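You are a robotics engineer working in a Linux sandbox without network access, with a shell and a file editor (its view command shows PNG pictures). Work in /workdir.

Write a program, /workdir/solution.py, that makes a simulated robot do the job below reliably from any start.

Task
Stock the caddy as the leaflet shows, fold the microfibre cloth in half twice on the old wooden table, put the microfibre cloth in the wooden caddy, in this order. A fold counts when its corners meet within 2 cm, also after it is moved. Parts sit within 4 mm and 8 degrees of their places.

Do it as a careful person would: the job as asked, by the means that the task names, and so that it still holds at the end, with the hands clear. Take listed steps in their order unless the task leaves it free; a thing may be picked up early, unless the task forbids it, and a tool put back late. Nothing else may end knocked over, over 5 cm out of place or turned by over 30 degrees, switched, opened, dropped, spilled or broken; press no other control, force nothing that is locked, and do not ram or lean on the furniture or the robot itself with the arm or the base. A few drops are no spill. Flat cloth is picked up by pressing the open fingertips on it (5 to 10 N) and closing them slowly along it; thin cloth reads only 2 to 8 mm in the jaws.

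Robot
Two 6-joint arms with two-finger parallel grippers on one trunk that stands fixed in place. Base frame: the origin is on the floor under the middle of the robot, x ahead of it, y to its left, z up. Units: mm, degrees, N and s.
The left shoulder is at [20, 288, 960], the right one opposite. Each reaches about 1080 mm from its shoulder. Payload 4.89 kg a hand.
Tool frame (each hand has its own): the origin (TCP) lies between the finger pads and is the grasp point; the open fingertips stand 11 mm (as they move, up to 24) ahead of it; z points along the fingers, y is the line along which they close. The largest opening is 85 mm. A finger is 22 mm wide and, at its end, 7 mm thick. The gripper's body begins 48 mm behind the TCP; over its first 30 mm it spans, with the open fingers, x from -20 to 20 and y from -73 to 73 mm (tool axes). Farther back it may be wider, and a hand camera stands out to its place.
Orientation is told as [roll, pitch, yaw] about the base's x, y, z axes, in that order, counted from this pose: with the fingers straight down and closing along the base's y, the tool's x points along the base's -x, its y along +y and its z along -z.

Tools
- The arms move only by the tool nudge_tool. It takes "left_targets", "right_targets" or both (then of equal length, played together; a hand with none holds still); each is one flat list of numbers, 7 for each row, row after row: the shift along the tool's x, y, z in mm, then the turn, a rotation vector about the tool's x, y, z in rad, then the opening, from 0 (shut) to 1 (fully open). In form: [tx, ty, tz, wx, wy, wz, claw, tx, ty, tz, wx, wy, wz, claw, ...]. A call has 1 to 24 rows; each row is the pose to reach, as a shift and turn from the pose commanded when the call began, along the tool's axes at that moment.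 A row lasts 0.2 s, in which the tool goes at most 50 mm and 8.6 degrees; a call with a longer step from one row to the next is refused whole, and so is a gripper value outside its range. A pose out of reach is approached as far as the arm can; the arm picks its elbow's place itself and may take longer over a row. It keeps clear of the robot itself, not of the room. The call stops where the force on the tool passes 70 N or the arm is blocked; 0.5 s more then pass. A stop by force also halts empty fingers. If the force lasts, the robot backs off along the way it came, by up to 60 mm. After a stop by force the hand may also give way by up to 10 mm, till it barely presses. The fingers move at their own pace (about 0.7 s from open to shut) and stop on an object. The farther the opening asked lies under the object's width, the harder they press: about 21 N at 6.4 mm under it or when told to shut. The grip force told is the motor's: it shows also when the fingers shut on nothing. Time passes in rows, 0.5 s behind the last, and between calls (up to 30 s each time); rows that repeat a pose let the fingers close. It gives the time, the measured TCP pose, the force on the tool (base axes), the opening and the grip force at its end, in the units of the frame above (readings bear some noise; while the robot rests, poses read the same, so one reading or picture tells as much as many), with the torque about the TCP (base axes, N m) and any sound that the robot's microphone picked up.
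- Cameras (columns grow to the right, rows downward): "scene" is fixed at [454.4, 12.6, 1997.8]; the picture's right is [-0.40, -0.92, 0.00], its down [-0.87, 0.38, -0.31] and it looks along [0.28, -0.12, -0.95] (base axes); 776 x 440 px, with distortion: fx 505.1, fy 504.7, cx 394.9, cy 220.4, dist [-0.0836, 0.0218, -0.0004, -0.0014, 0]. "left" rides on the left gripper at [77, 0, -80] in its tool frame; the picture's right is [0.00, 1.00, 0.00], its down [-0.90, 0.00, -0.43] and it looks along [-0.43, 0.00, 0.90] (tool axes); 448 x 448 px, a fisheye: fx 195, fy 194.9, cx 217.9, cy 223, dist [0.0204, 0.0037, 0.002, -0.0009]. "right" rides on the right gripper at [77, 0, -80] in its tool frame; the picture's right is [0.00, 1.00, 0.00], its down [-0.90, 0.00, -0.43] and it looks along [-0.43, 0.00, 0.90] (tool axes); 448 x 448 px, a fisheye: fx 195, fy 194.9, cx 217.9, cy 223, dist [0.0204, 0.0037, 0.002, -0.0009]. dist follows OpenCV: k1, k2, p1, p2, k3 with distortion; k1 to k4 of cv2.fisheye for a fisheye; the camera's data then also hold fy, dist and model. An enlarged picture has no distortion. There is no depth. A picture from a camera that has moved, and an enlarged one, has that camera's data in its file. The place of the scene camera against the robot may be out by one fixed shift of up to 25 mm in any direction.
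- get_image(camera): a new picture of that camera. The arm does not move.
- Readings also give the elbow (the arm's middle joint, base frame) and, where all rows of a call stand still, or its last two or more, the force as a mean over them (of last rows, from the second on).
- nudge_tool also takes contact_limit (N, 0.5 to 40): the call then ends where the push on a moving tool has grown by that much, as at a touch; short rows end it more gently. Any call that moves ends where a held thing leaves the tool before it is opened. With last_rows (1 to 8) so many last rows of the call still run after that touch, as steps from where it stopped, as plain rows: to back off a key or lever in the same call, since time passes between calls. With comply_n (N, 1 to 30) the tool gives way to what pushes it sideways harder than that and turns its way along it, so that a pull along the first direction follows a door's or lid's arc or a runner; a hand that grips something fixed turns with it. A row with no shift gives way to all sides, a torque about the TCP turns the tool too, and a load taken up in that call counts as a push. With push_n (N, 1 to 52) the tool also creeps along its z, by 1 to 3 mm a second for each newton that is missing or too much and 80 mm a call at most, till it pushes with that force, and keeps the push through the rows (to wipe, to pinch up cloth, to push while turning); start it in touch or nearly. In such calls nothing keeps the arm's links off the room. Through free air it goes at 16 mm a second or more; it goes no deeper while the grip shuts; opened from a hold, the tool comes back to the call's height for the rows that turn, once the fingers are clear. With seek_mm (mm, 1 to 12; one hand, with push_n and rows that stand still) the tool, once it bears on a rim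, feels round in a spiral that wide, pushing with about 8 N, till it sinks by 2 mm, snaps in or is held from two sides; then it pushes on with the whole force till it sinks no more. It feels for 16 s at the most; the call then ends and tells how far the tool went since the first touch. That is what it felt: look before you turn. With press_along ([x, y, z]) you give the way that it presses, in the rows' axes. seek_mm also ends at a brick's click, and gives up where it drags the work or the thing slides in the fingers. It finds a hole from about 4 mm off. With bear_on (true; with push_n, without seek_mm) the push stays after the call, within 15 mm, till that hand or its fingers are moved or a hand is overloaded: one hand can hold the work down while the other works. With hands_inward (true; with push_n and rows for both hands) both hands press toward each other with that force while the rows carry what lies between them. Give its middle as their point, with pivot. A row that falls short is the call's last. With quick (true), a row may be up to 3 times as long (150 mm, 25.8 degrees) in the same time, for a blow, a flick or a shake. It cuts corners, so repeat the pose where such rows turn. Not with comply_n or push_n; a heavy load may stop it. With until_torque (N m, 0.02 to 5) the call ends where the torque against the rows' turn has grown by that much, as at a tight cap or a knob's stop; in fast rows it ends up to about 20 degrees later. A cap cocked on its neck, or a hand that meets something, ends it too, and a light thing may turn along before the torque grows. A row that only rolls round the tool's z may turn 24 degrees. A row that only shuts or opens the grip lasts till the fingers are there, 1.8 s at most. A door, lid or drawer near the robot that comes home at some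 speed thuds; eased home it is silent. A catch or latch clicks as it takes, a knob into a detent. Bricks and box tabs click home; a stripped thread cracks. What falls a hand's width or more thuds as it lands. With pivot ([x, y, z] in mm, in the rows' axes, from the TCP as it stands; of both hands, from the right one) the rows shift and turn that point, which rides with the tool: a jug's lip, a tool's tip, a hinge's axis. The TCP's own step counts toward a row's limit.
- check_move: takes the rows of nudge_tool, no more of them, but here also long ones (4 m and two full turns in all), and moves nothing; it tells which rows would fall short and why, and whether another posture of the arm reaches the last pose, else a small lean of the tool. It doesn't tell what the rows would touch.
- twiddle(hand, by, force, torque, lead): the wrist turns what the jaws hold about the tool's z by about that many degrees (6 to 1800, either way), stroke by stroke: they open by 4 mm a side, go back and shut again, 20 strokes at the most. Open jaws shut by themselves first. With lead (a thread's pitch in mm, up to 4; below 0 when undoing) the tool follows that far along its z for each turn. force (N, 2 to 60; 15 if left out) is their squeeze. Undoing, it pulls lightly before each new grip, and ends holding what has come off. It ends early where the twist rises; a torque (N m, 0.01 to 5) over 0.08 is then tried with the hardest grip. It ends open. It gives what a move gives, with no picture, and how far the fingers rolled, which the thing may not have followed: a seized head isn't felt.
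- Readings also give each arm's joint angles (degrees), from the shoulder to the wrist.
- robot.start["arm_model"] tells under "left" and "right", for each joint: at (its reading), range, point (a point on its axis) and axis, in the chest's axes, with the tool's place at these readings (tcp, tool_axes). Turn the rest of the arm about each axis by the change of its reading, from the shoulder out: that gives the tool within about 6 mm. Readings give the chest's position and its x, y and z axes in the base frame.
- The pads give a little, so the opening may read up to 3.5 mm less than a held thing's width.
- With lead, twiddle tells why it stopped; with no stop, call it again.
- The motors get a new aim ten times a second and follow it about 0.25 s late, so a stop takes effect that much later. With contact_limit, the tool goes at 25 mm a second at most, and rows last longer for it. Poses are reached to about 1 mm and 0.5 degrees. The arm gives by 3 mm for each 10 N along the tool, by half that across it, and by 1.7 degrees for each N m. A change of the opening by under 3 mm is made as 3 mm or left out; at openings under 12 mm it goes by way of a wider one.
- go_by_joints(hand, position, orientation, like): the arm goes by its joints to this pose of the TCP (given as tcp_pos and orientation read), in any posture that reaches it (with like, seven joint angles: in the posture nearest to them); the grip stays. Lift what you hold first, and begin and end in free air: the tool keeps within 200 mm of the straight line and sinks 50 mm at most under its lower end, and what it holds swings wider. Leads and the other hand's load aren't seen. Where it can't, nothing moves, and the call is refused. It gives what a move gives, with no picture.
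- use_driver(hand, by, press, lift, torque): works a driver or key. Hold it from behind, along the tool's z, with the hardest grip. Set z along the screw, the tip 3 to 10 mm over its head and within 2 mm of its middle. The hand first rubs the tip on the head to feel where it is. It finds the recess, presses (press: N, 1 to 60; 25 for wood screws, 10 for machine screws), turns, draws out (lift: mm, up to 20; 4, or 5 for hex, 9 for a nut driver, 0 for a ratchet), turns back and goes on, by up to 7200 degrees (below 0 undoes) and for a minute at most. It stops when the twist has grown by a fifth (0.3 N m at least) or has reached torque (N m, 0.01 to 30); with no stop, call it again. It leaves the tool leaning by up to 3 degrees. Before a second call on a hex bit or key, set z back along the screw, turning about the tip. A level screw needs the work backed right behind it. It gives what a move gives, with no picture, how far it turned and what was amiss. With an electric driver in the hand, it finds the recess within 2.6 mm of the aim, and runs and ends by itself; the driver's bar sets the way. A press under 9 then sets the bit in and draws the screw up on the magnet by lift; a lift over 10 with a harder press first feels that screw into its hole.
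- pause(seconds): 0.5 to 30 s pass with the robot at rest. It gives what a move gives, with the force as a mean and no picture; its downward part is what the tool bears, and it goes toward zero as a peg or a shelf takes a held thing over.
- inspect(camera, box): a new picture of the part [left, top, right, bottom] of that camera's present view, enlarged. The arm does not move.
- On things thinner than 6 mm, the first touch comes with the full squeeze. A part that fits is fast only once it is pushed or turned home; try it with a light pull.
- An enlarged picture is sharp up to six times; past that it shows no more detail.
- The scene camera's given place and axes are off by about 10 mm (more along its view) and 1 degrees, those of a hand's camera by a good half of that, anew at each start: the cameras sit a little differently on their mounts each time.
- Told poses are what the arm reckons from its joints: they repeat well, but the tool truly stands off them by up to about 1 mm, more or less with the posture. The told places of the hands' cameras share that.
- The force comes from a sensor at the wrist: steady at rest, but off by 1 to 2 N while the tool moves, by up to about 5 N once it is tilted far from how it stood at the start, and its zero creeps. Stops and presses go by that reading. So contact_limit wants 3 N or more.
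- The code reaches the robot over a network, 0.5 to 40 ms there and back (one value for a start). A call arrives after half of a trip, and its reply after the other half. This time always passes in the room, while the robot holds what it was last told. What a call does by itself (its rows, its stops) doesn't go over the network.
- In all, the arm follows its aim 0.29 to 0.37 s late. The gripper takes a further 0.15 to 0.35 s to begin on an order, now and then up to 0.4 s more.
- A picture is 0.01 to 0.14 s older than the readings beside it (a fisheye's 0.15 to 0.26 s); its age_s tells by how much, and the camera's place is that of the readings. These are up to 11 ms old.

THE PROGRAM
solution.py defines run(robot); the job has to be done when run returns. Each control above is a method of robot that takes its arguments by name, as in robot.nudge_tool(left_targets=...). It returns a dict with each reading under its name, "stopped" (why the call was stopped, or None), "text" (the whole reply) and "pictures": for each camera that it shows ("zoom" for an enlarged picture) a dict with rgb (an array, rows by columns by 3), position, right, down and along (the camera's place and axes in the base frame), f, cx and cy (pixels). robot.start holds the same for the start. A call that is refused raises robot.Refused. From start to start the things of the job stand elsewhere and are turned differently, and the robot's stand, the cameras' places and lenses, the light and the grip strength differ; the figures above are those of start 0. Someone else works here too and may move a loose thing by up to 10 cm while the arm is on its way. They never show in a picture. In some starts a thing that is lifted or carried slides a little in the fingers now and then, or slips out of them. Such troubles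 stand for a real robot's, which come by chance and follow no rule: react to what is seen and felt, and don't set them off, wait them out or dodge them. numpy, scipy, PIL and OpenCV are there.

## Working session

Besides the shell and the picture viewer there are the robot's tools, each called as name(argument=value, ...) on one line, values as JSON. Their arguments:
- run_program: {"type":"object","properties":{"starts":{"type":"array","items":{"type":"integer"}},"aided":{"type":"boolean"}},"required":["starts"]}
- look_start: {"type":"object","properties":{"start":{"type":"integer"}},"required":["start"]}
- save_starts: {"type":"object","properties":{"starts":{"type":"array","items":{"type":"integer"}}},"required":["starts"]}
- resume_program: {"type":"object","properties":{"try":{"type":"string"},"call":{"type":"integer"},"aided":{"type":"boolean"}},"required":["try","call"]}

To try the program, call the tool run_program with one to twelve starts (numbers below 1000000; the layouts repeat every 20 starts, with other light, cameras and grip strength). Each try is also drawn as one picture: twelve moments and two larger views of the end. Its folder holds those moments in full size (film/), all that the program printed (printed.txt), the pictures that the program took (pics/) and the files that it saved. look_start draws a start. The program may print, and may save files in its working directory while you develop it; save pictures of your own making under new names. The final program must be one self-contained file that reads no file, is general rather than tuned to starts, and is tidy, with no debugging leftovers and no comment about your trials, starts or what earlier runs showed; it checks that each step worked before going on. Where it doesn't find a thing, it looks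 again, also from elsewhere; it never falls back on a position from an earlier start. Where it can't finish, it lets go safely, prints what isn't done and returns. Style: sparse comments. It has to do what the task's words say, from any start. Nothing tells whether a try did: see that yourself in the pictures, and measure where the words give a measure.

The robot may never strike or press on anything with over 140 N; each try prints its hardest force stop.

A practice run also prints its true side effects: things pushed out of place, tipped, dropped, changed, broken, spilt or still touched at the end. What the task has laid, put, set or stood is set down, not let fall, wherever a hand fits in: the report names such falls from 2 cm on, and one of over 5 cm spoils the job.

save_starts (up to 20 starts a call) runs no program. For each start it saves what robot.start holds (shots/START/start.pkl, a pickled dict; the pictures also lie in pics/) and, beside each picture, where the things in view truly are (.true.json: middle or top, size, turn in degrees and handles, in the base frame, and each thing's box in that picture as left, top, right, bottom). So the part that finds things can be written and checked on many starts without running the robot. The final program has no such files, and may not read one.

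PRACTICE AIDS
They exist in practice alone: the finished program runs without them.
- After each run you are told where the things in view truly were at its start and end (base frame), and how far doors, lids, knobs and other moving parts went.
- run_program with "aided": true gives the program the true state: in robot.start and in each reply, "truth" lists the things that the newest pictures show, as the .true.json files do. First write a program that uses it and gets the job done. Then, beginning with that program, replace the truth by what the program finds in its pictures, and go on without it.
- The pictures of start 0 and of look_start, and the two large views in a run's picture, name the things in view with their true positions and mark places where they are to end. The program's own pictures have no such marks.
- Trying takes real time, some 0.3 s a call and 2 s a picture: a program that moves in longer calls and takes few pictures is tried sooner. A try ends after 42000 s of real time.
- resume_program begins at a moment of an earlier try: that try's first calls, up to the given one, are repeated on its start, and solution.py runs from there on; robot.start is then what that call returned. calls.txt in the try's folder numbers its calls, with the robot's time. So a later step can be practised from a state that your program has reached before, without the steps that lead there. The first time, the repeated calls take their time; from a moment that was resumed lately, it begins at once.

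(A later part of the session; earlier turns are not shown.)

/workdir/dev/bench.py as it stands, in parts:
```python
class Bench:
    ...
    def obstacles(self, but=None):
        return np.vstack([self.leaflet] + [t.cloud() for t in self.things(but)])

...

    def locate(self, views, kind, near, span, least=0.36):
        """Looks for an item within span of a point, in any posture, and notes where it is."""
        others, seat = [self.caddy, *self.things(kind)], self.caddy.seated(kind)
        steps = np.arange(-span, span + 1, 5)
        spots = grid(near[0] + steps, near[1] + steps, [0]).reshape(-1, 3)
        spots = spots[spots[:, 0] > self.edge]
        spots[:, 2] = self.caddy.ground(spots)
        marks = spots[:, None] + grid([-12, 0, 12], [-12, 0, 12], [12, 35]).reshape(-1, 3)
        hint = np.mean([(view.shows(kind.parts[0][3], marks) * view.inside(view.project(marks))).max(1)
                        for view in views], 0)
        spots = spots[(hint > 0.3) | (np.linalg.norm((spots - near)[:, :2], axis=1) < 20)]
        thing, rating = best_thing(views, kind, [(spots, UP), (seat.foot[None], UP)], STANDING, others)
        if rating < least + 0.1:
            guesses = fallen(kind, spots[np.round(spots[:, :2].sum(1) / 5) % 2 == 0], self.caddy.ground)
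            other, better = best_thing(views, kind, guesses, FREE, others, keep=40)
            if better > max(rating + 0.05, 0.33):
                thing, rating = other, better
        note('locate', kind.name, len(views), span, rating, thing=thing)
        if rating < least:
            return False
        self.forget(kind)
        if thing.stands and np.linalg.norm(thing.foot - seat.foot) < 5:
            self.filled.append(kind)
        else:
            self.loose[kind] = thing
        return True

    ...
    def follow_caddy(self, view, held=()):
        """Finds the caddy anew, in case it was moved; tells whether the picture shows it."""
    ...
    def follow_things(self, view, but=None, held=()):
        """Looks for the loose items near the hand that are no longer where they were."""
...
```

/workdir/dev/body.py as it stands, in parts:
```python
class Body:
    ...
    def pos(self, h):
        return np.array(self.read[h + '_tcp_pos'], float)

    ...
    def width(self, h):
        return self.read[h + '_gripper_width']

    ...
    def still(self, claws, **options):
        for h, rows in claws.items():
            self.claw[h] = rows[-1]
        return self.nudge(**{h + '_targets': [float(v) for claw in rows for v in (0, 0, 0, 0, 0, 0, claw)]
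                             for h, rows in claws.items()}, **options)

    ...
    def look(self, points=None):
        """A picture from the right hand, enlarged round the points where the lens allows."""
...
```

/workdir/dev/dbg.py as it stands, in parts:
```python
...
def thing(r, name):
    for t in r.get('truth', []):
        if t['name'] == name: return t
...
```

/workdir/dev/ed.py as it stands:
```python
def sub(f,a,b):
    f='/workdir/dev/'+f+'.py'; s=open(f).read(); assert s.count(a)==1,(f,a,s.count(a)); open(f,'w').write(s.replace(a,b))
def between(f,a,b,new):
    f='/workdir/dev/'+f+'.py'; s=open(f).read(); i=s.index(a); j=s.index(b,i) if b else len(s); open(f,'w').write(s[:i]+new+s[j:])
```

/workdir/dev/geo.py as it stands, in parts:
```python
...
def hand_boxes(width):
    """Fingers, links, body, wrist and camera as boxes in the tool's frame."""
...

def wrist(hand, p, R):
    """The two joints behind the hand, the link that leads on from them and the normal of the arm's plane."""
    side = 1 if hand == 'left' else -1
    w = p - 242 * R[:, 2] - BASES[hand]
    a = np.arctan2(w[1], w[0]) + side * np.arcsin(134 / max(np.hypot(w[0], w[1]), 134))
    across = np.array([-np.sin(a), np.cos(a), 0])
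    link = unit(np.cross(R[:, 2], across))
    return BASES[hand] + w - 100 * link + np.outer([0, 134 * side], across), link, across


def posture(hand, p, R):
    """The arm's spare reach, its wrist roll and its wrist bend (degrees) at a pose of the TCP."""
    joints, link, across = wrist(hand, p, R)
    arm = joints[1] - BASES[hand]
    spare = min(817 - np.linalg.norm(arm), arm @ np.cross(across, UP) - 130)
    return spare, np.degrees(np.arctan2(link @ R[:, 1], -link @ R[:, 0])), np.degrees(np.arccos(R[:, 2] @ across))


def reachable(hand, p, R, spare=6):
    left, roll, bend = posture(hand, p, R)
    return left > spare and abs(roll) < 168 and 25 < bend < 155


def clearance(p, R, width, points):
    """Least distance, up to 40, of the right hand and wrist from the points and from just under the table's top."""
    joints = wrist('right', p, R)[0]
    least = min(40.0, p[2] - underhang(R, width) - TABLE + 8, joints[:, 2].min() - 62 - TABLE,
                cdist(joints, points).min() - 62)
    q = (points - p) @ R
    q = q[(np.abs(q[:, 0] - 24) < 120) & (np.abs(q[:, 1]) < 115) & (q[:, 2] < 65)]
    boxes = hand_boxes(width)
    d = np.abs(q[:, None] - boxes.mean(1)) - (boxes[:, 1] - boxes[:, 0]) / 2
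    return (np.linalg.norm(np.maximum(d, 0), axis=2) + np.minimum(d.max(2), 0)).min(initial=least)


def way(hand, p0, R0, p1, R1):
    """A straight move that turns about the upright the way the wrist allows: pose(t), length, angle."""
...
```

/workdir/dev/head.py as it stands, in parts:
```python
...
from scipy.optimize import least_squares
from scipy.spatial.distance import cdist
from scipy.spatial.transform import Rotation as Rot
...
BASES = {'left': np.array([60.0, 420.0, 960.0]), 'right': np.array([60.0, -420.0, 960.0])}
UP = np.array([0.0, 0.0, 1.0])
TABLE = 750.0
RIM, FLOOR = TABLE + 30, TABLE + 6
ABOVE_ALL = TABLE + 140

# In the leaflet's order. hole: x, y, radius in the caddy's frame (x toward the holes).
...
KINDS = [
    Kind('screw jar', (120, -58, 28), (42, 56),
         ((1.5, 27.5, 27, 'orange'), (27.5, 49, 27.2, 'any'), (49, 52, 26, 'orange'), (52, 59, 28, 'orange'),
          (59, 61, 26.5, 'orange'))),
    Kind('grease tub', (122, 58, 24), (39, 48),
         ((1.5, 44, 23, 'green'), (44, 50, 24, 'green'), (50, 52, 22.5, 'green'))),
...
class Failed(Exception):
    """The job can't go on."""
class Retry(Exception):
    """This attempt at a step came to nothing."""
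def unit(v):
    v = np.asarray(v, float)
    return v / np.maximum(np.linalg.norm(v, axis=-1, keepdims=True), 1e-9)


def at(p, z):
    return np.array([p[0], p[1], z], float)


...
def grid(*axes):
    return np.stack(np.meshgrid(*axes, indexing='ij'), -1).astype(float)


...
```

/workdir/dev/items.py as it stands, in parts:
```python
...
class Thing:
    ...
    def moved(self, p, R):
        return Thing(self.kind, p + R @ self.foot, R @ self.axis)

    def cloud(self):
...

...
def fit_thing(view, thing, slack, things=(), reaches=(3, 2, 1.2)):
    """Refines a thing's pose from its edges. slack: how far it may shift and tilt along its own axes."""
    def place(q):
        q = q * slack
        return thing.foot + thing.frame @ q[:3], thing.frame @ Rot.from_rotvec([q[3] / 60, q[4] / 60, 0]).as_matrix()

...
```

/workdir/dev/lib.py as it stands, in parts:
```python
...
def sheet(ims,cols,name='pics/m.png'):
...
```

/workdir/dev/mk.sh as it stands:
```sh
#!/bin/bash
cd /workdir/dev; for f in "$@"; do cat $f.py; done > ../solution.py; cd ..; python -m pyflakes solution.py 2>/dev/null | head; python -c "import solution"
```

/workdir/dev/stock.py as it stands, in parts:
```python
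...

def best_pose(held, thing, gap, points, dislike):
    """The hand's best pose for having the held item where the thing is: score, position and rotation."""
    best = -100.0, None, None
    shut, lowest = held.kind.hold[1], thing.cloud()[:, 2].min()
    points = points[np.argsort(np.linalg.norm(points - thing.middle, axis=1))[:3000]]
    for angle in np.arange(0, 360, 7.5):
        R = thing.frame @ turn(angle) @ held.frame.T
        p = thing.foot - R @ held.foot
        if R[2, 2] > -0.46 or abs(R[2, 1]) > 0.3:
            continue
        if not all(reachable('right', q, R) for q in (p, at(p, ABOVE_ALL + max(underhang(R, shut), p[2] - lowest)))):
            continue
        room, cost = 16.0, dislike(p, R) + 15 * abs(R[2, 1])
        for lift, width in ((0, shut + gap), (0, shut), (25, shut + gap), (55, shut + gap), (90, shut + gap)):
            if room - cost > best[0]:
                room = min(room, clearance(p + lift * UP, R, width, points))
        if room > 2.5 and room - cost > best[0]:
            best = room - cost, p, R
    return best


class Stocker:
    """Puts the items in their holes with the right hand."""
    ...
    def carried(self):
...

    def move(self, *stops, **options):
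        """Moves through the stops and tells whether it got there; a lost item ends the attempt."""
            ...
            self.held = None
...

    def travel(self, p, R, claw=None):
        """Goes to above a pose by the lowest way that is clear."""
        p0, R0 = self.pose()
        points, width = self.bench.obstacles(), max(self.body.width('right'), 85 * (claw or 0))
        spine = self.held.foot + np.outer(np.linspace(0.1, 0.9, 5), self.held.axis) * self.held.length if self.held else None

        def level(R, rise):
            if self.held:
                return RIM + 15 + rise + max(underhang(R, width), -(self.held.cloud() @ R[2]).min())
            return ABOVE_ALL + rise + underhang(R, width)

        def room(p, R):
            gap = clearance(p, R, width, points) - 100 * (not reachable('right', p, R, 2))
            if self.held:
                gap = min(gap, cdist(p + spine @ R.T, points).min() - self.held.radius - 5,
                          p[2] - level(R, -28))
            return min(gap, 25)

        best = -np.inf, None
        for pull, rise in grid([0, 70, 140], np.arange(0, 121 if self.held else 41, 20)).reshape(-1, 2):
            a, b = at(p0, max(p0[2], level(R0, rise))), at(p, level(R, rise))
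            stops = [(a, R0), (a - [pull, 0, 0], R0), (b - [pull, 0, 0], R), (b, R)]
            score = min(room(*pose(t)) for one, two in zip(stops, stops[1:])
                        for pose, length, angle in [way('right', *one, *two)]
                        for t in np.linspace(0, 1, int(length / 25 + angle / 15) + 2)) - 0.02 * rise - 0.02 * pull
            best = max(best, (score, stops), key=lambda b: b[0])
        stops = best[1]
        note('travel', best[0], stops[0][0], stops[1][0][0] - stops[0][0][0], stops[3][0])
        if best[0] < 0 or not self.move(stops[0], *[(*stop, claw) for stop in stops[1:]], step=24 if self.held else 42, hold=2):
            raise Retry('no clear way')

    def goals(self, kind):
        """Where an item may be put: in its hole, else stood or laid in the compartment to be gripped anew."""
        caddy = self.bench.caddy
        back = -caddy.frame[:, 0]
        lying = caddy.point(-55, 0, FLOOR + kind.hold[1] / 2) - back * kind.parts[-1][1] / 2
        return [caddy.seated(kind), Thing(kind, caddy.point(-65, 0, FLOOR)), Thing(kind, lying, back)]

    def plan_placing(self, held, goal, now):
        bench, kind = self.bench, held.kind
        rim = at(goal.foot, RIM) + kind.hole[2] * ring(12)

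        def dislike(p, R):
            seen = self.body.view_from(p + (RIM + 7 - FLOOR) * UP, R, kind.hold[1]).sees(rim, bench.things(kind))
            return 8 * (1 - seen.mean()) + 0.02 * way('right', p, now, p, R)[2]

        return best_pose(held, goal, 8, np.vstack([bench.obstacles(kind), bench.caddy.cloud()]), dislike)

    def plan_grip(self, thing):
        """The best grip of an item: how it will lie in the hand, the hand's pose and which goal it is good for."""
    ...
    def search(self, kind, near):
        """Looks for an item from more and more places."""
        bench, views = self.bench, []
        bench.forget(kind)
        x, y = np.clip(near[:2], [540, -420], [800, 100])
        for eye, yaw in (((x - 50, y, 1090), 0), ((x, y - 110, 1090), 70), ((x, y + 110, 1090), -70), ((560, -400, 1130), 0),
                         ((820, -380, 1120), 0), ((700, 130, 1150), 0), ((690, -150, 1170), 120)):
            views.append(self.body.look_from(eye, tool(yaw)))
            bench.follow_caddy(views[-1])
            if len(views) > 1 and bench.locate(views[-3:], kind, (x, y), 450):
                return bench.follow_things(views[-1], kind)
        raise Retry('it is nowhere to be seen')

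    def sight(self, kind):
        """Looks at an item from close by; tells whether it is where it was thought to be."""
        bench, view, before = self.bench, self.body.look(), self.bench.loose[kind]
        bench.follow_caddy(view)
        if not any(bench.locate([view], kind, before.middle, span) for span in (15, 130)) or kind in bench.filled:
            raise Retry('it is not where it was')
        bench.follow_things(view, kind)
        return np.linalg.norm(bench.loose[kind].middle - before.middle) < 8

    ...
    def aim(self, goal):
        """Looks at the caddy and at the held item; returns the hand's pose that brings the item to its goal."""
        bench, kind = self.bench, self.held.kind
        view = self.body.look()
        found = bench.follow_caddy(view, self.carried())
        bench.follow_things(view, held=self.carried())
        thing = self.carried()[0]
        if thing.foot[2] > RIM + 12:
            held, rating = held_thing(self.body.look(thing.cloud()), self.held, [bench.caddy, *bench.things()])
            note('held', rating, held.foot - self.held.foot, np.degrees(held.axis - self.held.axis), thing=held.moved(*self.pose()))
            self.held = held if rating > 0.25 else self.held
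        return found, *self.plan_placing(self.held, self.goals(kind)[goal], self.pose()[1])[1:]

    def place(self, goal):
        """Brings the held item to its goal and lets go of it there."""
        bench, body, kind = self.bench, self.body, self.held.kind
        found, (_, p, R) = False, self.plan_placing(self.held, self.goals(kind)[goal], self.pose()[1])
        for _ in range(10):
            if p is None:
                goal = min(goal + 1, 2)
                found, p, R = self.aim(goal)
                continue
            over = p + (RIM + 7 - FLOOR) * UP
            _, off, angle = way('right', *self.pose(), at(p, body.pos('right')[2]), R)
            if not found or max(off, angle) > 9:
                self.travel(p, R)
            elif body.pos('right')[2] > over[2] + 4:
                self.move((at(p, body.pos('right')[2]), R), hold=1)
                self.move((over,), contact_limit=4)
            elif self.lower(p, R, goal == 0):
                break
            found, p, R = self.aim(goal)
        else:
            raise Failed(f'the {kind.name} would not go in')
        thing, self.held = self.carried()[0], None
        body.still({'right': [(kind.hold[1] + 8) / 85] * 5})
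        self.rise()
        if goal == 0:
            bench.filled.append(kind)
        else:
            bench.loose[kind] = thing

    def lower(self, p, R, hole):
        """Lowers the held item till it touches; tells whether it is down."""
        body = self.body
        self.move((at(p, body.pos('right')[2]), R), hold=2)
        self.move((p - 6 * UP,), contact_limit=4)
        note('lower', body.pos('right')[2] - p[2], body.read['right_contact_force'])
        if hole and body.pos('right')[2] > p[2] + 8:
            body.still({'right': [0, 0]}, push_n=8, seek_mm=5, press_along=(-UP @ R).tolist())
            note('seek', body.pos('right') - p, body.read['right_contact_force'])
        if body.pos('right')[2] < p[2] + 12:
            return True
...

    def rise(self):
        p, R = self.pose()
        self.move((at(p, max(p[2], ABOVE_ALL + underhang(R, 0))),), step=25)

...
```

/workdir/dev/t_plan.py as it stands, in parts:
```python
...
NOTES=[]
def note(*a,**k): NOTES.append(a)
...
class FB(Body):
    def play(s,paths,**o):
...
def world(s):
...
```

```bash
cd /workdir && python - <<'E'
exec(open('/workdir/dev/ed.py').read())
sub('head',"from scipy.spatial.distance","from scipy.sparse import coo_matrix\nfrom scipy.sparse.csgraph import dijkstra\nfrom scipy.spatial.distance")
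sub('head',"(120, -58, 28), (42, 56)","(120, -58, 28), (44, 56)")
sub('head',"(122, 58, 24), (39, 48)","(122, 58, 24), (40, 48)")
between('geo',"def wrist","def clearance",'''def wrist(hand, p, R):
    """The two joints behind the hand, the link that leads on from them and the normal of the arm's plane."""
    side = 1 if hand == 'left' else -1
    w = p - 242 * R[:, 2] - BASES[hand]
    a = np.arctan2(w[..., 1], w[..., 0]) + side * np.arcsin(134 / np.maximum(np.hypot(w[..., 0], w[..., 1]), 134))
    across = np.stack([-np.sin(a), np.cos(a), 0 * a], -1)
    link = unit(np.cross(R[:, 2], across))
    return BASES[hand] + w - 100 * link + np.array([0 * across, 134 * side * across]), link, across


def posture(hand, p, R):
    """The arm's spare reach, its wrist roll and its wrist bend (degrees) at a pose of the TCP."""
    joints, link, across = wrist(hand, p, R)
    arm = joints[1] - BASES[hand]
    spare = np.minimum(817 - np.linalg.norm(arm, axis=-1), (arm * np.cross(across, UP)).sum(-1) - 130)
    return spare, np.degrees(np.arctan2(link @ R[:, 1], -link @ R[:, 0])), np.degrees(np.arccos(across @ R[:, 2]))


def reachable(hand, p, R, spare=6):
    left, roll, bend = posture(hand, p, R)
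    return (left > spare) & (np.abs(roll) < 164 + 8 * (spare < 4)) & (np.abs(bend - 90) < 62 + 4 * (spare < 4))


''')
open('/workdir/dev/geo.py','a').write('''

def hand_cloud(width):
    return np.vstack([grid(*(np.linspace(a, b, int((b - a) / 9) + 2) for a, b in box.T)).reshape(-1, 3)
                      for box in hand_boxes(width)])


def lowest_levels(tops, cell, shape):
    """For each cell of a height map, the least height of the shape's origin that keeps it on top."""
    shape = shape[np.argsort(shape[:, 2])]
    offsets, first = np.unique(np.round(shape[:, :2] / cell).astype(int), axis=0, return_index=True)
    pad = np.abs(offsets).max()
    padded, levels = np.pad(tops, pad), np.zeros_like(tops)
    for (i, j), z in zip(offsets + pad, shape[first, 2]):
        np.maximum(levels, padded[i:i + tops.shape[0], j:j + tops.shape[1]] - np.float32(z), out=levels)
    return levels


def cheapest_path(costs, heights, start, end):
    """The indices of the cheapest path through a grid of (turn, x, y); climbing counts as way."""
    index = np.arange(costs.size).reshape(costs.shape)
    cuts = {-1: (slice(1, None), slice(None, -1)), 0: (slice(None), slice(None)), 1: (slice(None, -1), slice(1, None))}
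    weights, rows, columns = [], [], []
    for step in ((1, 0, 0), (0, 1, 0), (0, 0, 1), (0, 1, 1), (0, 1, -1)):
        a, b = zip(*(cuts[s] for s in step))
        weight = (costs[a] + costs[b]) * (np.linalg.norm(step) + np.abs(heights[a] - heights[b]))
        for values, part in ((weights, weight), (rows, index[a]), (columns, index[b])):
            values.append(part[np.isfinite(weight)])
    graph = coo_matrix((np.concatenate(weights), (np.concatenate(rows), np.concatenate(columns))), (costs.size,) * 2)
    before = dijkstra(graph.tocsr(), False, index[end], True)[1]
    path = [index[start]]
    while before[path[-1]] >= 0:
        path.append(before[path[-1]])
    return np.unravel_index(path, costs.shape) if path[-1] == index[end] else None


def route(start, end, shape, points, ground, margin, nearest):
    """Poses that take a shape in the right hand from start to above end, low over the ground and round the points."""
    (p0, R0), (p1, R1) = start, end
    pose, _, angle = way('right', p0, R0, p1, R1)
    turns = [pose(t)[1] for t in np.linspace(0, 1, int(angle / 10) + 2)]
    cell, low, high = max(5, margin / 2), np.minimum(p0, p1), np.maximum(p0, p1)
    cells = grid(*(np.arange(a - 300, b + 300, cell) for a, b in zip(low[:2], high[:2])), [0])[:, :, 0]

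    def index(P):
        return tuple(np.clip(np.round((P - cells[0, 0])[..., :2] / cell), 0, np.array(cells.shape[:2]) - 1).astype(int).T)

    tops, k = ground(cells).astype('f4'), 2 * int(margin / cell) + 1
    under = cv2.erode(tops, np.ones((7, 7), 'u1'))
    np.maximum.at(tops, index(points), points[:, 2])
    tops = cv2.dilate(tops, cv2.getStructuringElement(cv2.MORPH_ELLIPSE, (k, k)))
    allowed = ((cells >= [min(low[0] - cell, max(nearest, low[0] - 150)), low[1] - 15, 0]) & (cells <= high + 120)).all(-1)
    levels, costs = np.zeros((2, len(turns), *tops.shape), 'f4')
    for i, R in enumerate(turns):
        levels[i] = lowest_levels(tops, cell, shape @ R.T) + LIFT
        bottom = levels[i] + (shape @ R[2]).min()
        ok = allowed & (bottom < ABOVE_ALL + 25)
        ok[ok] = reachable('right', cells[ok] + np.outer(levels[i][ok], UP), R, 2)
        costs[i] = np.where(ok, 1 + (bottom - under) / 6, np.inf)
    path = cheapest_path(costs, levels / cell, (0, *index(p0)), (len(turns) - 1, *index(p1)))
    if path is None:
        return None
    places = np.vstack([p0, cells[path[1:]][1:-1], p1])
    heights = maximum_filter(levels[path], 5, mode='nearest')
    return [(at(places[i], heights[i]), turns[path[0][i]]) for i in [*range(0, len(heights) - 1, 2), -1]]
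''')
sub('head',"ABOVE_ALL = TABLE + 140\n","LIFT = 20.0\nABOVE_ALL = TABLE + 140\n")
between('stock',"    def travel","    def goals",'''    def travel(self, p, R, claw=None):
        """Goes toward the place above a pose. A held item goes low and slowly, and only part of a long way at a time."""
        bench, start = self.bench, self.pose()
        shape = hand_cloud(max(self.body.width('right'), 85 * (claw or 0)))
        points, ground = bench.obstacles(), lambda P: np.full(P.shape[:-1], ABOVE_ALL - LIFT)
        if self.held:
            shape = np.vstack([shape, self.held.cloud()])
            points, ground = np.vstack([points, bench.caddy.cloud()]), bench.caddy.ground
        for margin in (10, 5, 0) if self.held else (24, 10, 5, 0):
            stops = route(start, (p, R), shape, points, ground, margin, bench.edge + 40)
            if stops:
                break
        else:
            raise Retry('no clear way')
        note('travel', margin, len(stops), np.array([s[0] for s in stops[::6] + stops[-1:]]).round().astype(int).tolist())
        if self.held:
            self.move(*stops[:16 if len(stops) > 20 else 20], hold=2, contact_limit=5)
        elif margin < 24:
            self.move(*[(*stop, claw) for stop in stops], step=12, hold=2)
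        else:
            self.move(*[(*stop, claw) for stop in stops], hold=2)

''')
between('stock',"    def place","    def rise",'''    def place(self, goal):
        """Brings the held item to its goal and lets go of it there."""
        bench, body, kind = self.bench, self.body, self.held.kind
        found, (_, p, R) = False, self.plan_placing(self.held, self.goals(kind)[goal], self.pose()[1])
        for _ in range(18):
            here = self.pose()[0]
            if p is None:
                goal = min(goal + 1, 2)
            elif max(way('right', *self.pose(), at(p, here[2]), R)[1:]) > 9:
                self.travel(p, R)
            elif not found:
                self.move((at(here, min(here[2] + 30, p[2] + 130)),), step=10, hold=2)
            elif self.lower(p, R, goal == 0):
                break
            found, p, R = self.aim(goal)
        else:
            raise Failed(f'the {kind.name} would not go in')
        thing, self.held = self.carried()[0], None
        body.still({'right': [(kind.hold[1] + 8) / 85] * 5})
        self.rise()
        view = body.look()
        bench.follow_caddy(view, [thing])
        bench.locate([view], kind, thing.middle, 15, 0.22, thing.stands)

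    def lower(self, p, R, hole):
        """Lowers the held item till it touches; tells whether it is down."""
        body = self.body
        self.move((at(p, body.pos('right')[2]), R), hold=2)
        self.move((p - 6 * UP,), contact_limit=4)
        note('lower', body.pos('right')[2] - p[2], body.read['right_contact_force'])
        if hole and 8 < body.pos('right')[2] - p[2] < 34:
            body.still({'right': [0, 0]}, push_n=8, seek_mm=5, press_along=(-UP @ R).tolist())
            note('seek', body.pos('right') - p, body.read['right_contact_force'])
        if body.pos('right')[2] < p[2] + 17:
            return True
        self.move((body.pos('right') + 25 * UP,), step=10, hold=2)
        return False

''')
between('stock',"        if not any(bench.locate","        bench.follow_things(view, kind)",'''        seen = any(bench.locate([view], kind, before.middle, span, least, before.stands)
                   for span, least in ((15, 0.22), (130, 0.33)))
        if not seen or kind in bench.filled:
            raise Retry('it is not where it was')
''')
sub('stock',"bench.locate(views[-3:], kind, (x, y), 450)","bench.locate(views[-3:], kind, (x, y), 450, 0.38, False)")
sub('stock',"def best_pose(held, thing, gap, points, dislike):","def best_pose(held, thing, gap, points, dislike, least=2.5):")
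sub('stock',"if room > 2.5 and","if room > least and")
sub('stock',"bench.caddy.cloud()]), dislike)\n\n    def plan_grip","bench.caddy.cloud()]), dislike,\n                         -1 if self.held else 2.5)\n\n    def plan_grip")
sub('stock',"self.body.look(thing.cloud())","self.body.look(np.vstack([thing.cloud(), thing.foot - 45 * thing.axis]))")
sub('stock',"if thing.foot[2] > RIM + 12:","if not self.bench.caddy.ground(thing.foot) == RIM > thing.foot[2] - 12:")
sub('stock',"rating > 0.25 else","rating > 0.35 else")
sub('bench',"def locate(self, views, kind, near, span, least=0.36):","def locate(self, views, kind, near, span, least, stood=True):")
sub('bench',"if rating < least + 0.1:","if rating < (least if stood else 0.65):")
sub('bench',"(spots - near)[:, :2]","spots[:, :2] - near[:2]")
E
dev/mk.sh head geo see items scene body bench stock spy e11
cat > dev/t_plan2.py <<'E'
__name__='x'; exec(open('dev/t_plan.py').read())
ims=[]
for s in map(int,sys.argv[1:]):
    b,be=world(s); S=Stocker(be); out=[]; t0=time.time(); im=np.full((520,700,3),255,'u1')
    px=lambda p:(int(p[0]-420),int(30-p[1]+be.caddy.top[1]+140))
    for P in np.vstack([be.caddy.cloud()[:500],be.obstacles()]): cv2.circle(im,px(P),0,(150,150,150))
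    tr=[]; play=b.play
    def rec(paths,**o): tr.extend(paths['right']); return play(paths,**o)
    b.play=rec
    for k in KINDS:
        try:
            held,p,R,g=S.plan_grip(be.loose[k]); S.travel(p,R,(k.hold[1]+16)/85); m1=NOTES[-1][1]; S.move((p,R)); be.loose.pop(k); S.held=held; b.read['right_gripper_width']=k.hold[1]
            sc,p2,R2=S.plan_placing(held,S.goals(k)[g],R); tr.clear(); ms=[]
            for n in range(10):
                S.travel(p2,R2); ms.append(NOTES[-1][1])
                if np.linalg.norm((S.pose()[0]-p2)[:2])<1: break
            F=np.array([held.moved(p,R).foot for p,R,_ in tr]); pts=np.vstack([be.obstacles(),be.caddy.cloud()])
            cl=min(clearance(p,R,k.hold[1],pts) for p,R,_ in tr); cl2=min(cdist(held.moved(p,R).cloud(),pts).min() for p,R,_ in tr)
            for a,c in zip(F,F[1:]): cv2.line(im,px(a),px(c),(0,170,0) if a[2]<780 else (0,0,255) if a[2]<805 else (255,150,0) if a[2]<845 else (255,0,0),2)
            S.move((p2,R2)); S.held=None; S.rise(); be.filled.append(k)
            out.append(f'{k.name[:3]} m{m1}/{min(ms)} n{n+1} c{cl:.0f}/{cl2:.0f} z{F[:,2].max():.0f}')
        except Retry as e: out.append(f'{k.name} {e}'); S.held=None
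    print(s,' | '.join(out),round(time.time()-t0)); ims.append(im)
sheet(ims,2,f'pics/m{sys.argv[1]}.png')
E
python dev/t_plan2.py 0 2 17 19 & python dev/t_plan2.py 1 3 7 8 18; wait
```

```text
0 scr m24/10 n2 c20/16 z800 | gre m24/10 n3 c15/15 z800 | cle m24/10 n1 c40/15 z800 | oil m24/10 n2 c21/14 z836 | tor m24/10 n2 c34/15 z800 | bru m24/10 n2 c15/12 z800 6
2 scr m24/10 n3 c12/17 z822 | gre m24/10 n2 c23/14 z800 | cle m24/10 n2 c15/18 z827 | oil m24/10 n2 c15/15 z834 | tor m24/10 n2 c32/14 z800 | bru m24/10 n2 c14/13 z800 7
17 scr m24/10 n2 c22/14 z800 | gre m24/10 n2 c17/13 z800 | cleaner can no clear way | oil m0/10 n1 c11/16 z834 | tor m24/10 n2 c40/15 z800 | bru m24/10 n2 c21/14 z801 5
19 scr m24/10 n2 c15/13 z800 | gre m24/10 n2 c15/15 z800 | cle m24/10 n2 c17/12 z800 | oil m24/10 n1 c19/15 z824 | tor m24/10 n1 c34/15 z800 | bru m24/10 n2 c14/14 z800 6
1 scr m24/10 n3 c18/14 z800 | gre m24/10 n2 c19/20 z800 | cle m24/10 n2 c33/13 z800 | oil m24/10 n1 c33/18 z834 | tor m24/10 n1 c32/15 z800 | bru m24/10 n2 c14/12 z800 6
3 scr m24/10 n1 c29/20 z800 | gre m24/10 n2 c15/17 z800 | cle m24/10 n1 c24/12 z800 | oil m24/10 n1 c27/20 z834 | tor m24/10 n4 c30/15 z800 | bru m24/10 n3 c15/14 z800 7
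7 scr m24/10 n2 c14/15 z800 | gre m24/10 n3 c13/16 z848 | cle m24/10 n1 c12/15 z800 | oil m24/10 n2 c16/18 z836 | tor m24/10 n2 c35/12 z800 | bru m24/10 n3 c16/13 z800 7
8 scr m24/10 n2 c19/15 z800 | gre m24/10 n2 c15/14 z800 | cle m24/10 n1 c20/12 z800 | oil m24/10 n2 c17/20 z837 | tor m24/10 n1 c37/15 z800 | bru m24/10 n2 c15/16 z800 5
18 scr m24/10 n3 c16/17 z812 | gre m24/10 n2 c23/13 z800 | cle m24/10 n2 c33/14 z800 | oil m24/10 n1 c35/20 z834 | tor m24/10 n3 c23/12 z828 | bru m24/10 n2 c15/15 z800 7
```

View /workdir/pics/m0.png

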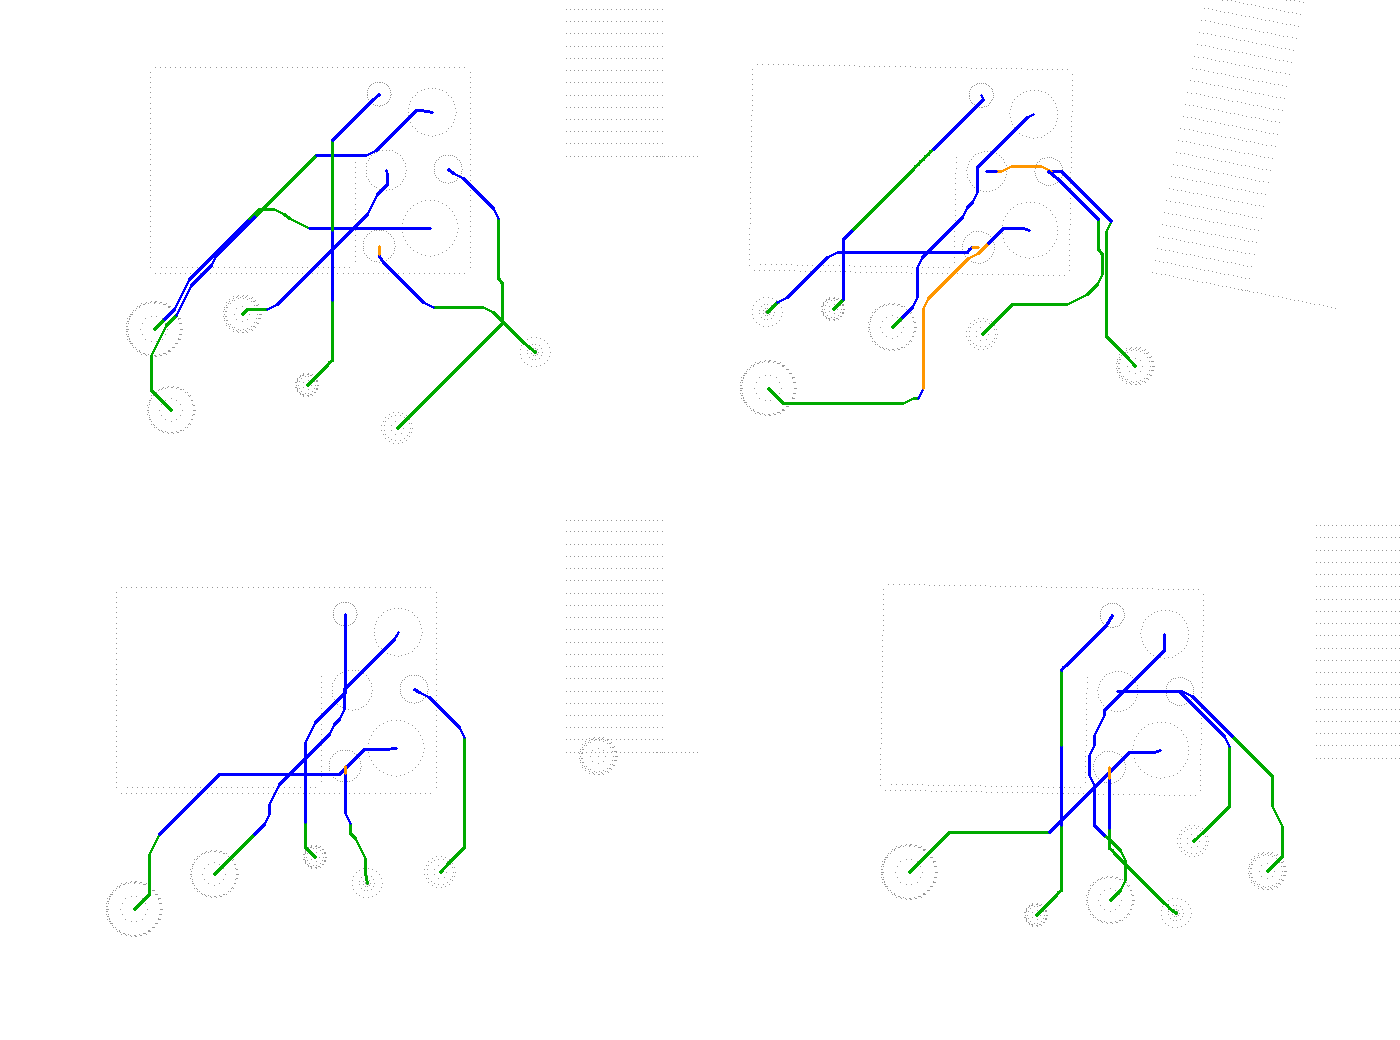

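```bash
cd /workdir && python - <<'E'
exec(open('/workdir/dev/ed.py').read())
sub('geo',"    turns = [pose(t)[1] for t in np.linspace(0, 1, int(angle / 10) + 2)]\n","    poses = [pose(t) for t in np.linspace(0, 1, int(angle / 10) + 2)]\n")
sub('geo',"max(5, margin / 2)","max(4, margin / 2)")
between('geo',"    levels, costs = np.zeros","        bottom =",'''    levels, costs = np.zeros((2, len(poses), *tops.shape), 'f4')
    ball = 62 * unit(grid(np.arange(-8, 9), np.arange(-8, 9), [-4]).reshape(-1, 3))
    for i, (p, R) in enumerate(poses):
        joints = [joint - p + ball for joint in wrist('right', p, R)[0]]
        levels[i] = lowest_levels(tops, cell, np.vstack([shape @ R.T, *joints])) + LIFT
''')
sub('geo',"(len(turns) - 1, *index(p1))","(len(poses) - 1, *index(p1))")
sub('geo',"turns[path[0][i]])","poses[path[0][i]][1])")
sub('stock',"(10, 5, 0) if self.held else (24, 10, 5, 0)","(8, 4, 0) if self.held else (24, 12, 8, 4, 0)")
sub('stock',"stops[:16 if len(stops) > 20 else 20]","stops[:18 if len(stops) > 24 else 24]")
E
dev/mk.sh head geo see items scene body bench stock spy e11; python dev/t_plan2.py 0 2 19 & python dev/t_plan2.py 1 3 7; wait
```

```text
0 scr m24/8 n2 c18/12 z800 | gre m24/8 n3 c12/13 z800 | cle m24/8 n2 c27/12 z800 | oil m24/8 n2 c19/11 z800 | tor m24/8 n2 c34/9 z800 | bru m24/8 n2 c11/13 z800 8
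2 scr m24/8 n2 c11/20 z822 | gre m24/8 n2 c18/10 z800 | cle m24/8 n2 c17/13 z800 | oil m24/8 n2 c13/11 z800 | tor m24/8 n2 c32/9 z800 | bru m24/8 n2 c16/13 z800 8
19 scr m24/8 n2 c12/12 z800 | gre m24/8 n2 c14/11 z804 | cle m24/8 n2 c12/12 z800 | oil m24/8 n1 c13/11 z800 | tor m24/8 n1 c34/14 z800 | bru m24/8 n3 c12/19 z800 7
1 scr m24/8 n3 c15/12 z800 | gre m24/8 n2 c17/19 z800 | cle m24/8 n2 c32/10 z800 | oil m24/8 n1 c21/11 z800 | tor m24/8 n1 c33/15 z800 | bru m24/8 n2 c11/15 z800 8
3 scr m24/8 n1 c28/20 z800 | gre m24/8 n2 c14/10 z800 | cle m24/8 n1 c21/12 z800 | oil m24/8 n1 c22/11 z800 | tor m24/8 n4 c27/11 z800 | bru m24/8 n3 c12/12 z800 8
7 scr m24/8 n2 c13/13 z800 | gre m24/8 n3 c10/12 z822 | cle m24/8 n1 c12/12 z800 | oil m24/8 n2 c9/11 z800 | tor m24/8 n2 c35/11 z800 | bru m24/8 n3 c11/13 z800 9
```

run_program(starts=[2,19,24,25,27,37], aided=true)

```text
start 2: the program ran to its end; ended at 304 s after 139 calls; force stops 0; side effects: none; picture: runs/019_start2/film.png
truly, at the start (base frame, mm): wooden caddy middle [631.0, -246.0, 765.0], turned -91.0 degrees; orange screw jar middle [488.0, -464.0, 780.0], turned 3.0 degrees; green grease tub middle [612.0, -403.0, 776.0], turned -90.0 degrees; blue cleaner can middle [855.0, -442.0, 806.0], turned 109.0 degrees; yellow oil bottle middle [487.0, -388.0, 801.0], turned 18.0 degrees; small black torch middle [702.0, -410.0, 809.0], turned 39.0 degrees; red round brush middle [553.0, -385.0, 803.0], turned -89.0 degrees; microfibre cloth middle [661.0, 97.0, 753.0], its own corners [[479.0, 248.0, 754.0], [510.0, -73.0, 753.0], [832.0, -49.0, 754.0], [801.0, 273.0, 753.0]], 100% lying open; old wooden table top [840.0, 100.0, 750.0], turned -90.0 degrees; wooden caddy top [576.0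, -245.0, 756.0], turned -91.0 degrees; leaflet middle [1005.0, -156.0, 883.0], turned -101.0 degrees
truly, at the end (base frame, mm): wooden caddy middle [630.0, -246.0, 765.0], turned -91.0 degrees; orange screw jar middle [750.0, -306.0, 786.0], turned 4.0 degrees; green grease tub middle [753.0, -191.0, 782.0], turned -90.0 degrees; blue cleaner can middle [707.0, -248.0, 812.0], turned 109.0 degrees; yellow oil bottle middle [698.0, -323.0, 807.0], turned -80.0 degrees; small black torch middle [769.0, -247.0, 815.0], turned 29.0 degrees; red round brush middle [700.0, -171.0, 809.0], turned -180.0 degrees; microfibre cloth middle [661.0, 97.0, 753.0], its own corners [[479.0, 248.0, 754.0], [510.0, -73.0, 753.0], [832.0, -49.0, 754.0], [801.0, 273.0, 753.0]], 100% lying open; old wooden table top [840.0, 100.0, 750.0], turned -90.0 degrees; wooden caddy top [576.0, -245.0, 756.0], turned -91.0 degrees; vice jaw middle [440.0, 580.0, 820.0], slid to 0.0 (shut 0.0, open 80.0); leaflet middle [1005.0, -156.0, 883.0], turned -101.0 degrees
truly, parts that move: vice jaw slides from 0 (shut) to 80 (open) mm: 0 at the start, 0 to 0 on the way, 0 at the end; vice screw bar turns from 0 (shut) to 200 (open) degrees: 0 at the start, 0 to 0 on the way, 0 at the end
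cpu 46.343093316

start 19: the program ran to its end; ended at 367 s after 173 calls; force stops 0; side effects: none; picture: runs/019_start19/film.png
truly, at the start (base frame, mm): wooden caddy middle [762.0, -96.0, 765.0], turned -91.0 degrees; orange screw jar middle [629.0, -278.0, 780.0], turned -50.0 degrees; green grease tub middle [830.0, -306.0, 776.0], turned -79.0 degrees; blue cleaner can middle [987.0, -277.0, 806.0], turned 95.0 degrees; yellow oil bottle middle [896.0, -319.0, 801.0], turned -89.0 degrees; small black torch middle [913.0, -247.0, 809.0], turned -14.0 degrees; red round brush middle [756.0, -321.0, 803.0], turned -90.0 degrees; microfibre cloth middle [772.0, 272.0, 753.0], its own corners [[642.0, 469.0, 754.0], [579.0, 152.0, 753.0], [895.0, 83.0, 754.0], [958.0, 400.0, 753.0]], 100% lying open; old wooden table top [940.0, 250.0, 750.0], turned -90.0 degrees; wooden caddy top [707.0, -95.0, 756.0], turned -91.0 degrees
truly, at the end (base frame, mm): wooden caddy middle [762.0, -96.0, 765.0], turned -91.0 degrees; orange screw jar middle [880.0, -157.0, 786.0], turned -64.0 degrees; green grease tub middle [885.0, -41.0, 782.0], turned -79.0 degrees; blue cleaner can middle [839.0, -98.0, 812.0], turned 104.0 degrees; yellow oil bottle middle [829.0, -174.0, 807.0], turned -128.0 degrees; small black torch middle [900.0, -98.0, 815.0], turned -58.0 degrees; red round brush middle [832.0, -21.0, 809.0], turned -157.0 degrees; microfibre cloth middle [772.0, 272.0, 753.0], its own corners [[642.0, 469.0, 754.0], [579.0, 152.0, 753.0], [895.0, 83.0, 754.0], [958.0, 400.0, 753.0]], 100% lying open; old wooden table top [940.0, 250.0, 750.0], turned -90.0 degrees; wooden caddy top [707.0, -95.0, 756.0], turned -91.0 degrees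; leaflet middle [1104.0, 36.0, 883.0], turned -76.0 degrees; vice jaw middle [540.0, 730.0, 820.0], slid to 0.0 (shut 0.0, open 80.0); vice screw bar middle [465.0, 730.0, 796.0], turned to 0.0 degrees (shut 0.0, open 200.0)
truly, parts that move: vice jaw slides from 0 (shut) to 80 (open) mm: 0 at the start, 0 to 0 on the way, 0 at the end; vice screw bar turns from 0 (shut) to 200 (open) degrees: 0 at the start, 0 to 0 on the way, 0 at the end
cpu 54.978691643

start 24: the program ran to its end; ended at 387 s after 183 calls; force stops 0; side effects: none; picture: runs/019_start24/film.png
truly, at the start (base frame, mm): wooden caddy middle [690.0, -135.0, 765.0], turned -87.0 degrees; orange screw jar middle [495.0, -327.0, 780.0], turned 145.0 degrees; green grease tub middle [587.0, -296.0, 776.0], turned -70.0 degrees; blue cleaner can middle [974.0, -210.0, 806.0], turned -67.0 degrees; yellow oil bottle middle [783.0, -374.0, 801.0], turned -39.0 degrees; small black torch middle [868.0, -293.0, 809.0], turned 1.0 degrees; red round brush middle [705.0, -288.0, 803.0], turned -92.0 degrees; microfibre cloth middle [668.0, 205.0, 753.0], its own corners [[465.0, 327.0, 754.0], [546.0, 14.0, 753.0], [860.0, 88.0, 754.0], [779.0, 401.0, 753.0]], 100% lying open; old wooden table top [840.0, 200.0, 750.0], turned -90.0 degrees; wooden caddy top [636.0, -138.0, 756.0], turned -87.0 degrees
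truly, at the end (base frame, mm): wooden caddy middle [628.0, -72.0, 765.0], turned -112.0 degrees; orange screw jar middle [719.0, -171.0, 786.0], turned 121.0 degrees; green grease tub middle [764.0, -64.0, 782.0], turned -96.0 degrees; blue cleaner can middle [699.0, -101.0, 812.0], turned -84.0 degrees; yellow oil bottle middle [664.0, -168.0, 807.0], turned -109.0 degrees; small black torch middle [756.0, -122.0, 815.0], turned 1.0 degrees; red round brush middle [721.0, -27.0, 809.0], turned -166.0 degrees; microfibre cloth middle [668.0, 206.0, 754.0], its own corners [[465.0, 327.0, 754.0], [559.0, 75.0, 753.0], [860.0, 88.0, 754.0], [779.0, 401.0, 753.0]], 99% lying open; old wooden table top [840.0, 200.0, 750.0], turned -90.0 degrees; wooden caddy top [577.0, -52.0, 756.0], turned -112.0 degrees; vice jaw middle [440.0, 680.0, 820.0], slid to 0.0 (shut 0.0, open 80.0); vice screw bar middle [365.0, 680.0, 796.0], turned to 0.0 degrees (shut 0.0, open 200.0); leaflet middle [1027.0, 83.0, 883.0], turned -96.0 degrees; tumbler middle [750.0, 550.0, 796.0], turned -90.0 degrees
truly, parts that move: vice jaw slides from 0 (shut) to 80 (open) mm: 0 at the start, 0 to 0 on the way, 0 at the end; vice screw bar turns from 0 (shut) to 200 (open) degrees: 0 at the start, 0 to 0 on the way, 0 at the end
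cpu 54.495087771

start 25: the program ran to its end; ended at 331 s after 154 calls; force stops 0; side effects: none; picture: runs/019_start25/film.png
truly, at the start (base frame, mm): wooden caddy middle [678.0, -143.0, 765.0], turned -90.0 degrees; orange screw jar middle [522.0, -328.0, 780.0], turned 2.0 degrees; green grease tub middle [644.0, -310.0, 776.0], turned -93.0 degrees; blue cleaner can middle [912.0, -333.0, 806.0], turned 153.0 degrees; yellow oil bottle middle [834.0, -379.0, 801.0], turned -28.0 degrees; small black torch middle [756.0, -325.0, 809.0], turned -168.0 degrees; red round brush middle [729.0, -375.0, 803.0], turned -81.0 degrees; microfibre cloth middle [680.0, 223.0, 753.0], its own corners [[509.0, 386.0, 754.0], [518.0, 63.0, 753.0], [841.0, 66.0, 754.0], [832.0, 389.0, 753.0]], 100% lying open; old wooden table top [840.0, 200.0, 750.0], turned -90.0 degrees; wooden caddy top [624.0, -143.0, 756.0], turned -90.0 degrees
truly, at the end (base frame, mm): wooden caddy middle [678.0, -143.0, 765.0], turned -90.0 degrees; orange screw jar middle [799.0, -200.0, 786.0], turned 2.0 degrees; green grease tub middle [800.0, -85.0, 782.0], turned -94.0 degrees; blue cleaner can middle [755.0, -143.0, 812.0], turned 166.0 degrees; yellow oil bottle middle [747.0, -219.0, 807.0], turned -82.0 degrees; small black torch middle [816.0, -142.0, 815.0], turned 161.0 degrees; red round brush middle [747.0, -67.0, 809.0], turned -178.0 degrees; microfibre cloth middle [680.0, 223.0, 753.0], its own corners [[509.0, 386.0, 754.0], [518.0, 63.0, 753.0], [841.0, 66.0, 754.0], [832.0, 389.0, 753.0]], 100% lying open; old wooden table top [840.0, 200.0, 750.0], turned -90.0 degrees; wooden caddy top [624.0, -143.0, 756.0], turned -90.0 degrees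; vice jaw middle [440.0, 680.0, 820.0], slid to 0.0 (shut 0.0, open 80.0); vice screw bar middle [365.0, 680.0, 796.0], turned to 0.0 degrees (shut 0.0, open 200.0); leaflet middle [1016.0, 87.0, 883.0], turned -79.0 degrees; tumbler middle [750.0, 550.0, 796.0], turned -90.0 degrees
truly, parts that move: vice jaw slides from 0 (shut) to 80 (open) mm: 0 at the start, 0 to 0 on the way, 0 at the end; vice screw bar turns from 0 (shut) to 200 (open) degrees: 0 at the start, 0 to 0 on the way, 0 at the end
cpu 62.681406786000004

start 27: the program ran to its end; ended at 305 s after 139 calls; force stops 0; side effects: none; picture: runs/019_start27/film.png
truly, at the start (base frame, mm): wooden caddy middle [748.0, -131.0, 765.0], turned -89.0 degrees; orange screw jar middle [688.0, -296.0, 780.0], turned 10.0 degrees; green grease tub middle [828.0, -351.0, 776.0], turned 2.0 degrees; blue cleaner can middle [762.0, -304.0, 806.0], turned -98.0 degrees; yellow oil bottle middle [910.0, -367.0, 801.0], turned -10.0 degrees; small black torch middle [855.0, -276.0, 809.0], turned -133.0 degrees; red round brush middle [769.0, -367.0, 803.0], turned -93.0 degrees; microfibre cloth middle [753.0, 187.0, 753.0], its own corners [[569.0, 336.0, 754.0], [604.0, 15.0, 753.0], [926.0, 43.0, 754.0], [891.0, 365.0, 753.0]], 100% lying open; old wooden table top [940.0, 200.0, 750.0], turned -90.0 degrees; wooden caddy top [694.0, -132.0, 756.0], turned -89.0 degrees
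truly, at the end (base frame, mm): wooden caddy middle [751.0, -135.0, 765.0], turned -90.0 degrees; orange screw jar middle [872.0, -191.0, 786.0], turned 25.0 degrees; green grease tub middle [873.0, -75.0, 782.0], turned 24.0 degrees; blue cleaner can middle [827.0, -133.0, 812.0], turned -77.0 degrees; yellow oil bottle middle [820.0, -211.0, 807.0], turned -17.0 degrees; small black torch middle [890.0, -133.0, 815.0], turned -125.0 degrees; red round brush middle [819.0, -59.0, 809.0], turned -160.0 degrees; microfibre cloth middle [753.0, 187.0, 753.0], its own corners [[569.0, 336.0, 754.0], [604.0, 15.0, 753.0], [926.0, 43.0, 754.0], [891.0, 365.0, 753.0]], 100% lying open; old wooden table top [940.0, 200.0, 750.0], turned -90.0 degrees; wooden caddy top [697.0, -135.0, 756.0], turned -90.0 degrees; leaflet middle [1087.0, -85.0, 883.0], turned -97.0 degrees; vice jaw middle [540.0, 680.0, 820.0], slid to 0.0 (shut 0.0, open 80.0); vice screw bar middle [465.0, 680.0, 796.0], turned to 0.0 degrees (shut 0.0, open 200.0)
truly, parts that move: vice jaw slides from 0 (shut) to 80 (open) mm: 0 at the start, 0 to 0 on the way, 0 at the end; vice screw bar turns from 0 (shut) to 200 (open) degrees: 0 at the start, 0 to 0 on the way, 0 at the end
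cpu 35.059485734000006

start 37: the program ran to its end; ended at 351 s after 165 calls; force stops 0; side effects: none; picture: runs/019_start37/film.png
truly, at the start (base frame, mm): wooden caddy middle [696.0, -102.0, 765.0], turned -90.0 degrees; orange screw jar middle [554.0, -321.0, 780.0], turned 178.0 degrees; green grease tub middle [634.0, -286.0, 776.0], turned -100.0 degrees; blue cleaner can middle [1018.0, -168.0, 806.0], turned 13.0 degrees; yellow oil bottle middle [787.0, -295.0, 801.0], turned 60.0 degrees; small black torch middle [860.0, -284.0, 809.0], turned -162.0 degrees; red round brush middle [735.0, -269.0, 803.0], turned -85.0 degrees; microfibre cloth middle [752.0, 223.0, 753.0], its own corners [[584.0, 390.0, 754.0], [587.0, 66.0, 753.0], [910.0, 63.0, 753.0], [907.0, 386.0, 753.0]], 100% lying open; old wooden table top [890.0, 250.0, 750.0], turned -90.0 degrees; wooden caddy top [641.0, -102.0, 756.0], turned -90.0 degrees
truly, at the end (base frame, mm): wooden caddy middle [696.0, -102.0, 765.0], turned -90.0 degrees; orange screw jar middle [816.0, -160.0, 786.0], turned 178.0 degrees; green grease tub middle [818.0, -45.0, 782.0], turned -100.0 degrees; blue cleaner can middle [772.0, -102.0, 812.0], turned 29.0 degrees; yellow oil bottle middle [764.0, -178.0, 807.0], turned 93.0 degrees; small black torch middle [835.0, -101.0, 815.0], turned -162.0 degrees; red round brush middle [764.0, -26.0, 809.0], turned -160.0 degrees; microfibre cloth middle [752.0, 223.0, 753.0], its own corners [[584.0, 390.0, 754.0], [587.0, 66.0, 753.0], [910.0, 63.0, 753.0], [907.0, 386.0, 753.0]], 100% lying open; old wooden table top [890.0, 250.0, 750.0], turned -90.0 degrees; wooden caddy top [641.0, -102.0, 756.0], turned -90.0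 degrees; vice jaw middle [490.0, 730.0, 820.0], slid to 0.0 (shut 0.0, open 80.0); vice screw bar middle [415.0, 730.0, 796.0], turned to 0.0 degrees (shut 0.0, open 200.0); leaflet middle [1023.0, 98.0, 883.0], turned -93.0 degrees
truly, parts that move: vice jaw slides from 0 (shut) to 80 (open) mm: 0 at the start, 0 to 0 on the way, 0 at the end; vice screw bar turns from 0 (shut) to 200 (open) degrees: 0 at the start, 0 to 0 on the way, 0 at the end
cpu 49.079820113
```

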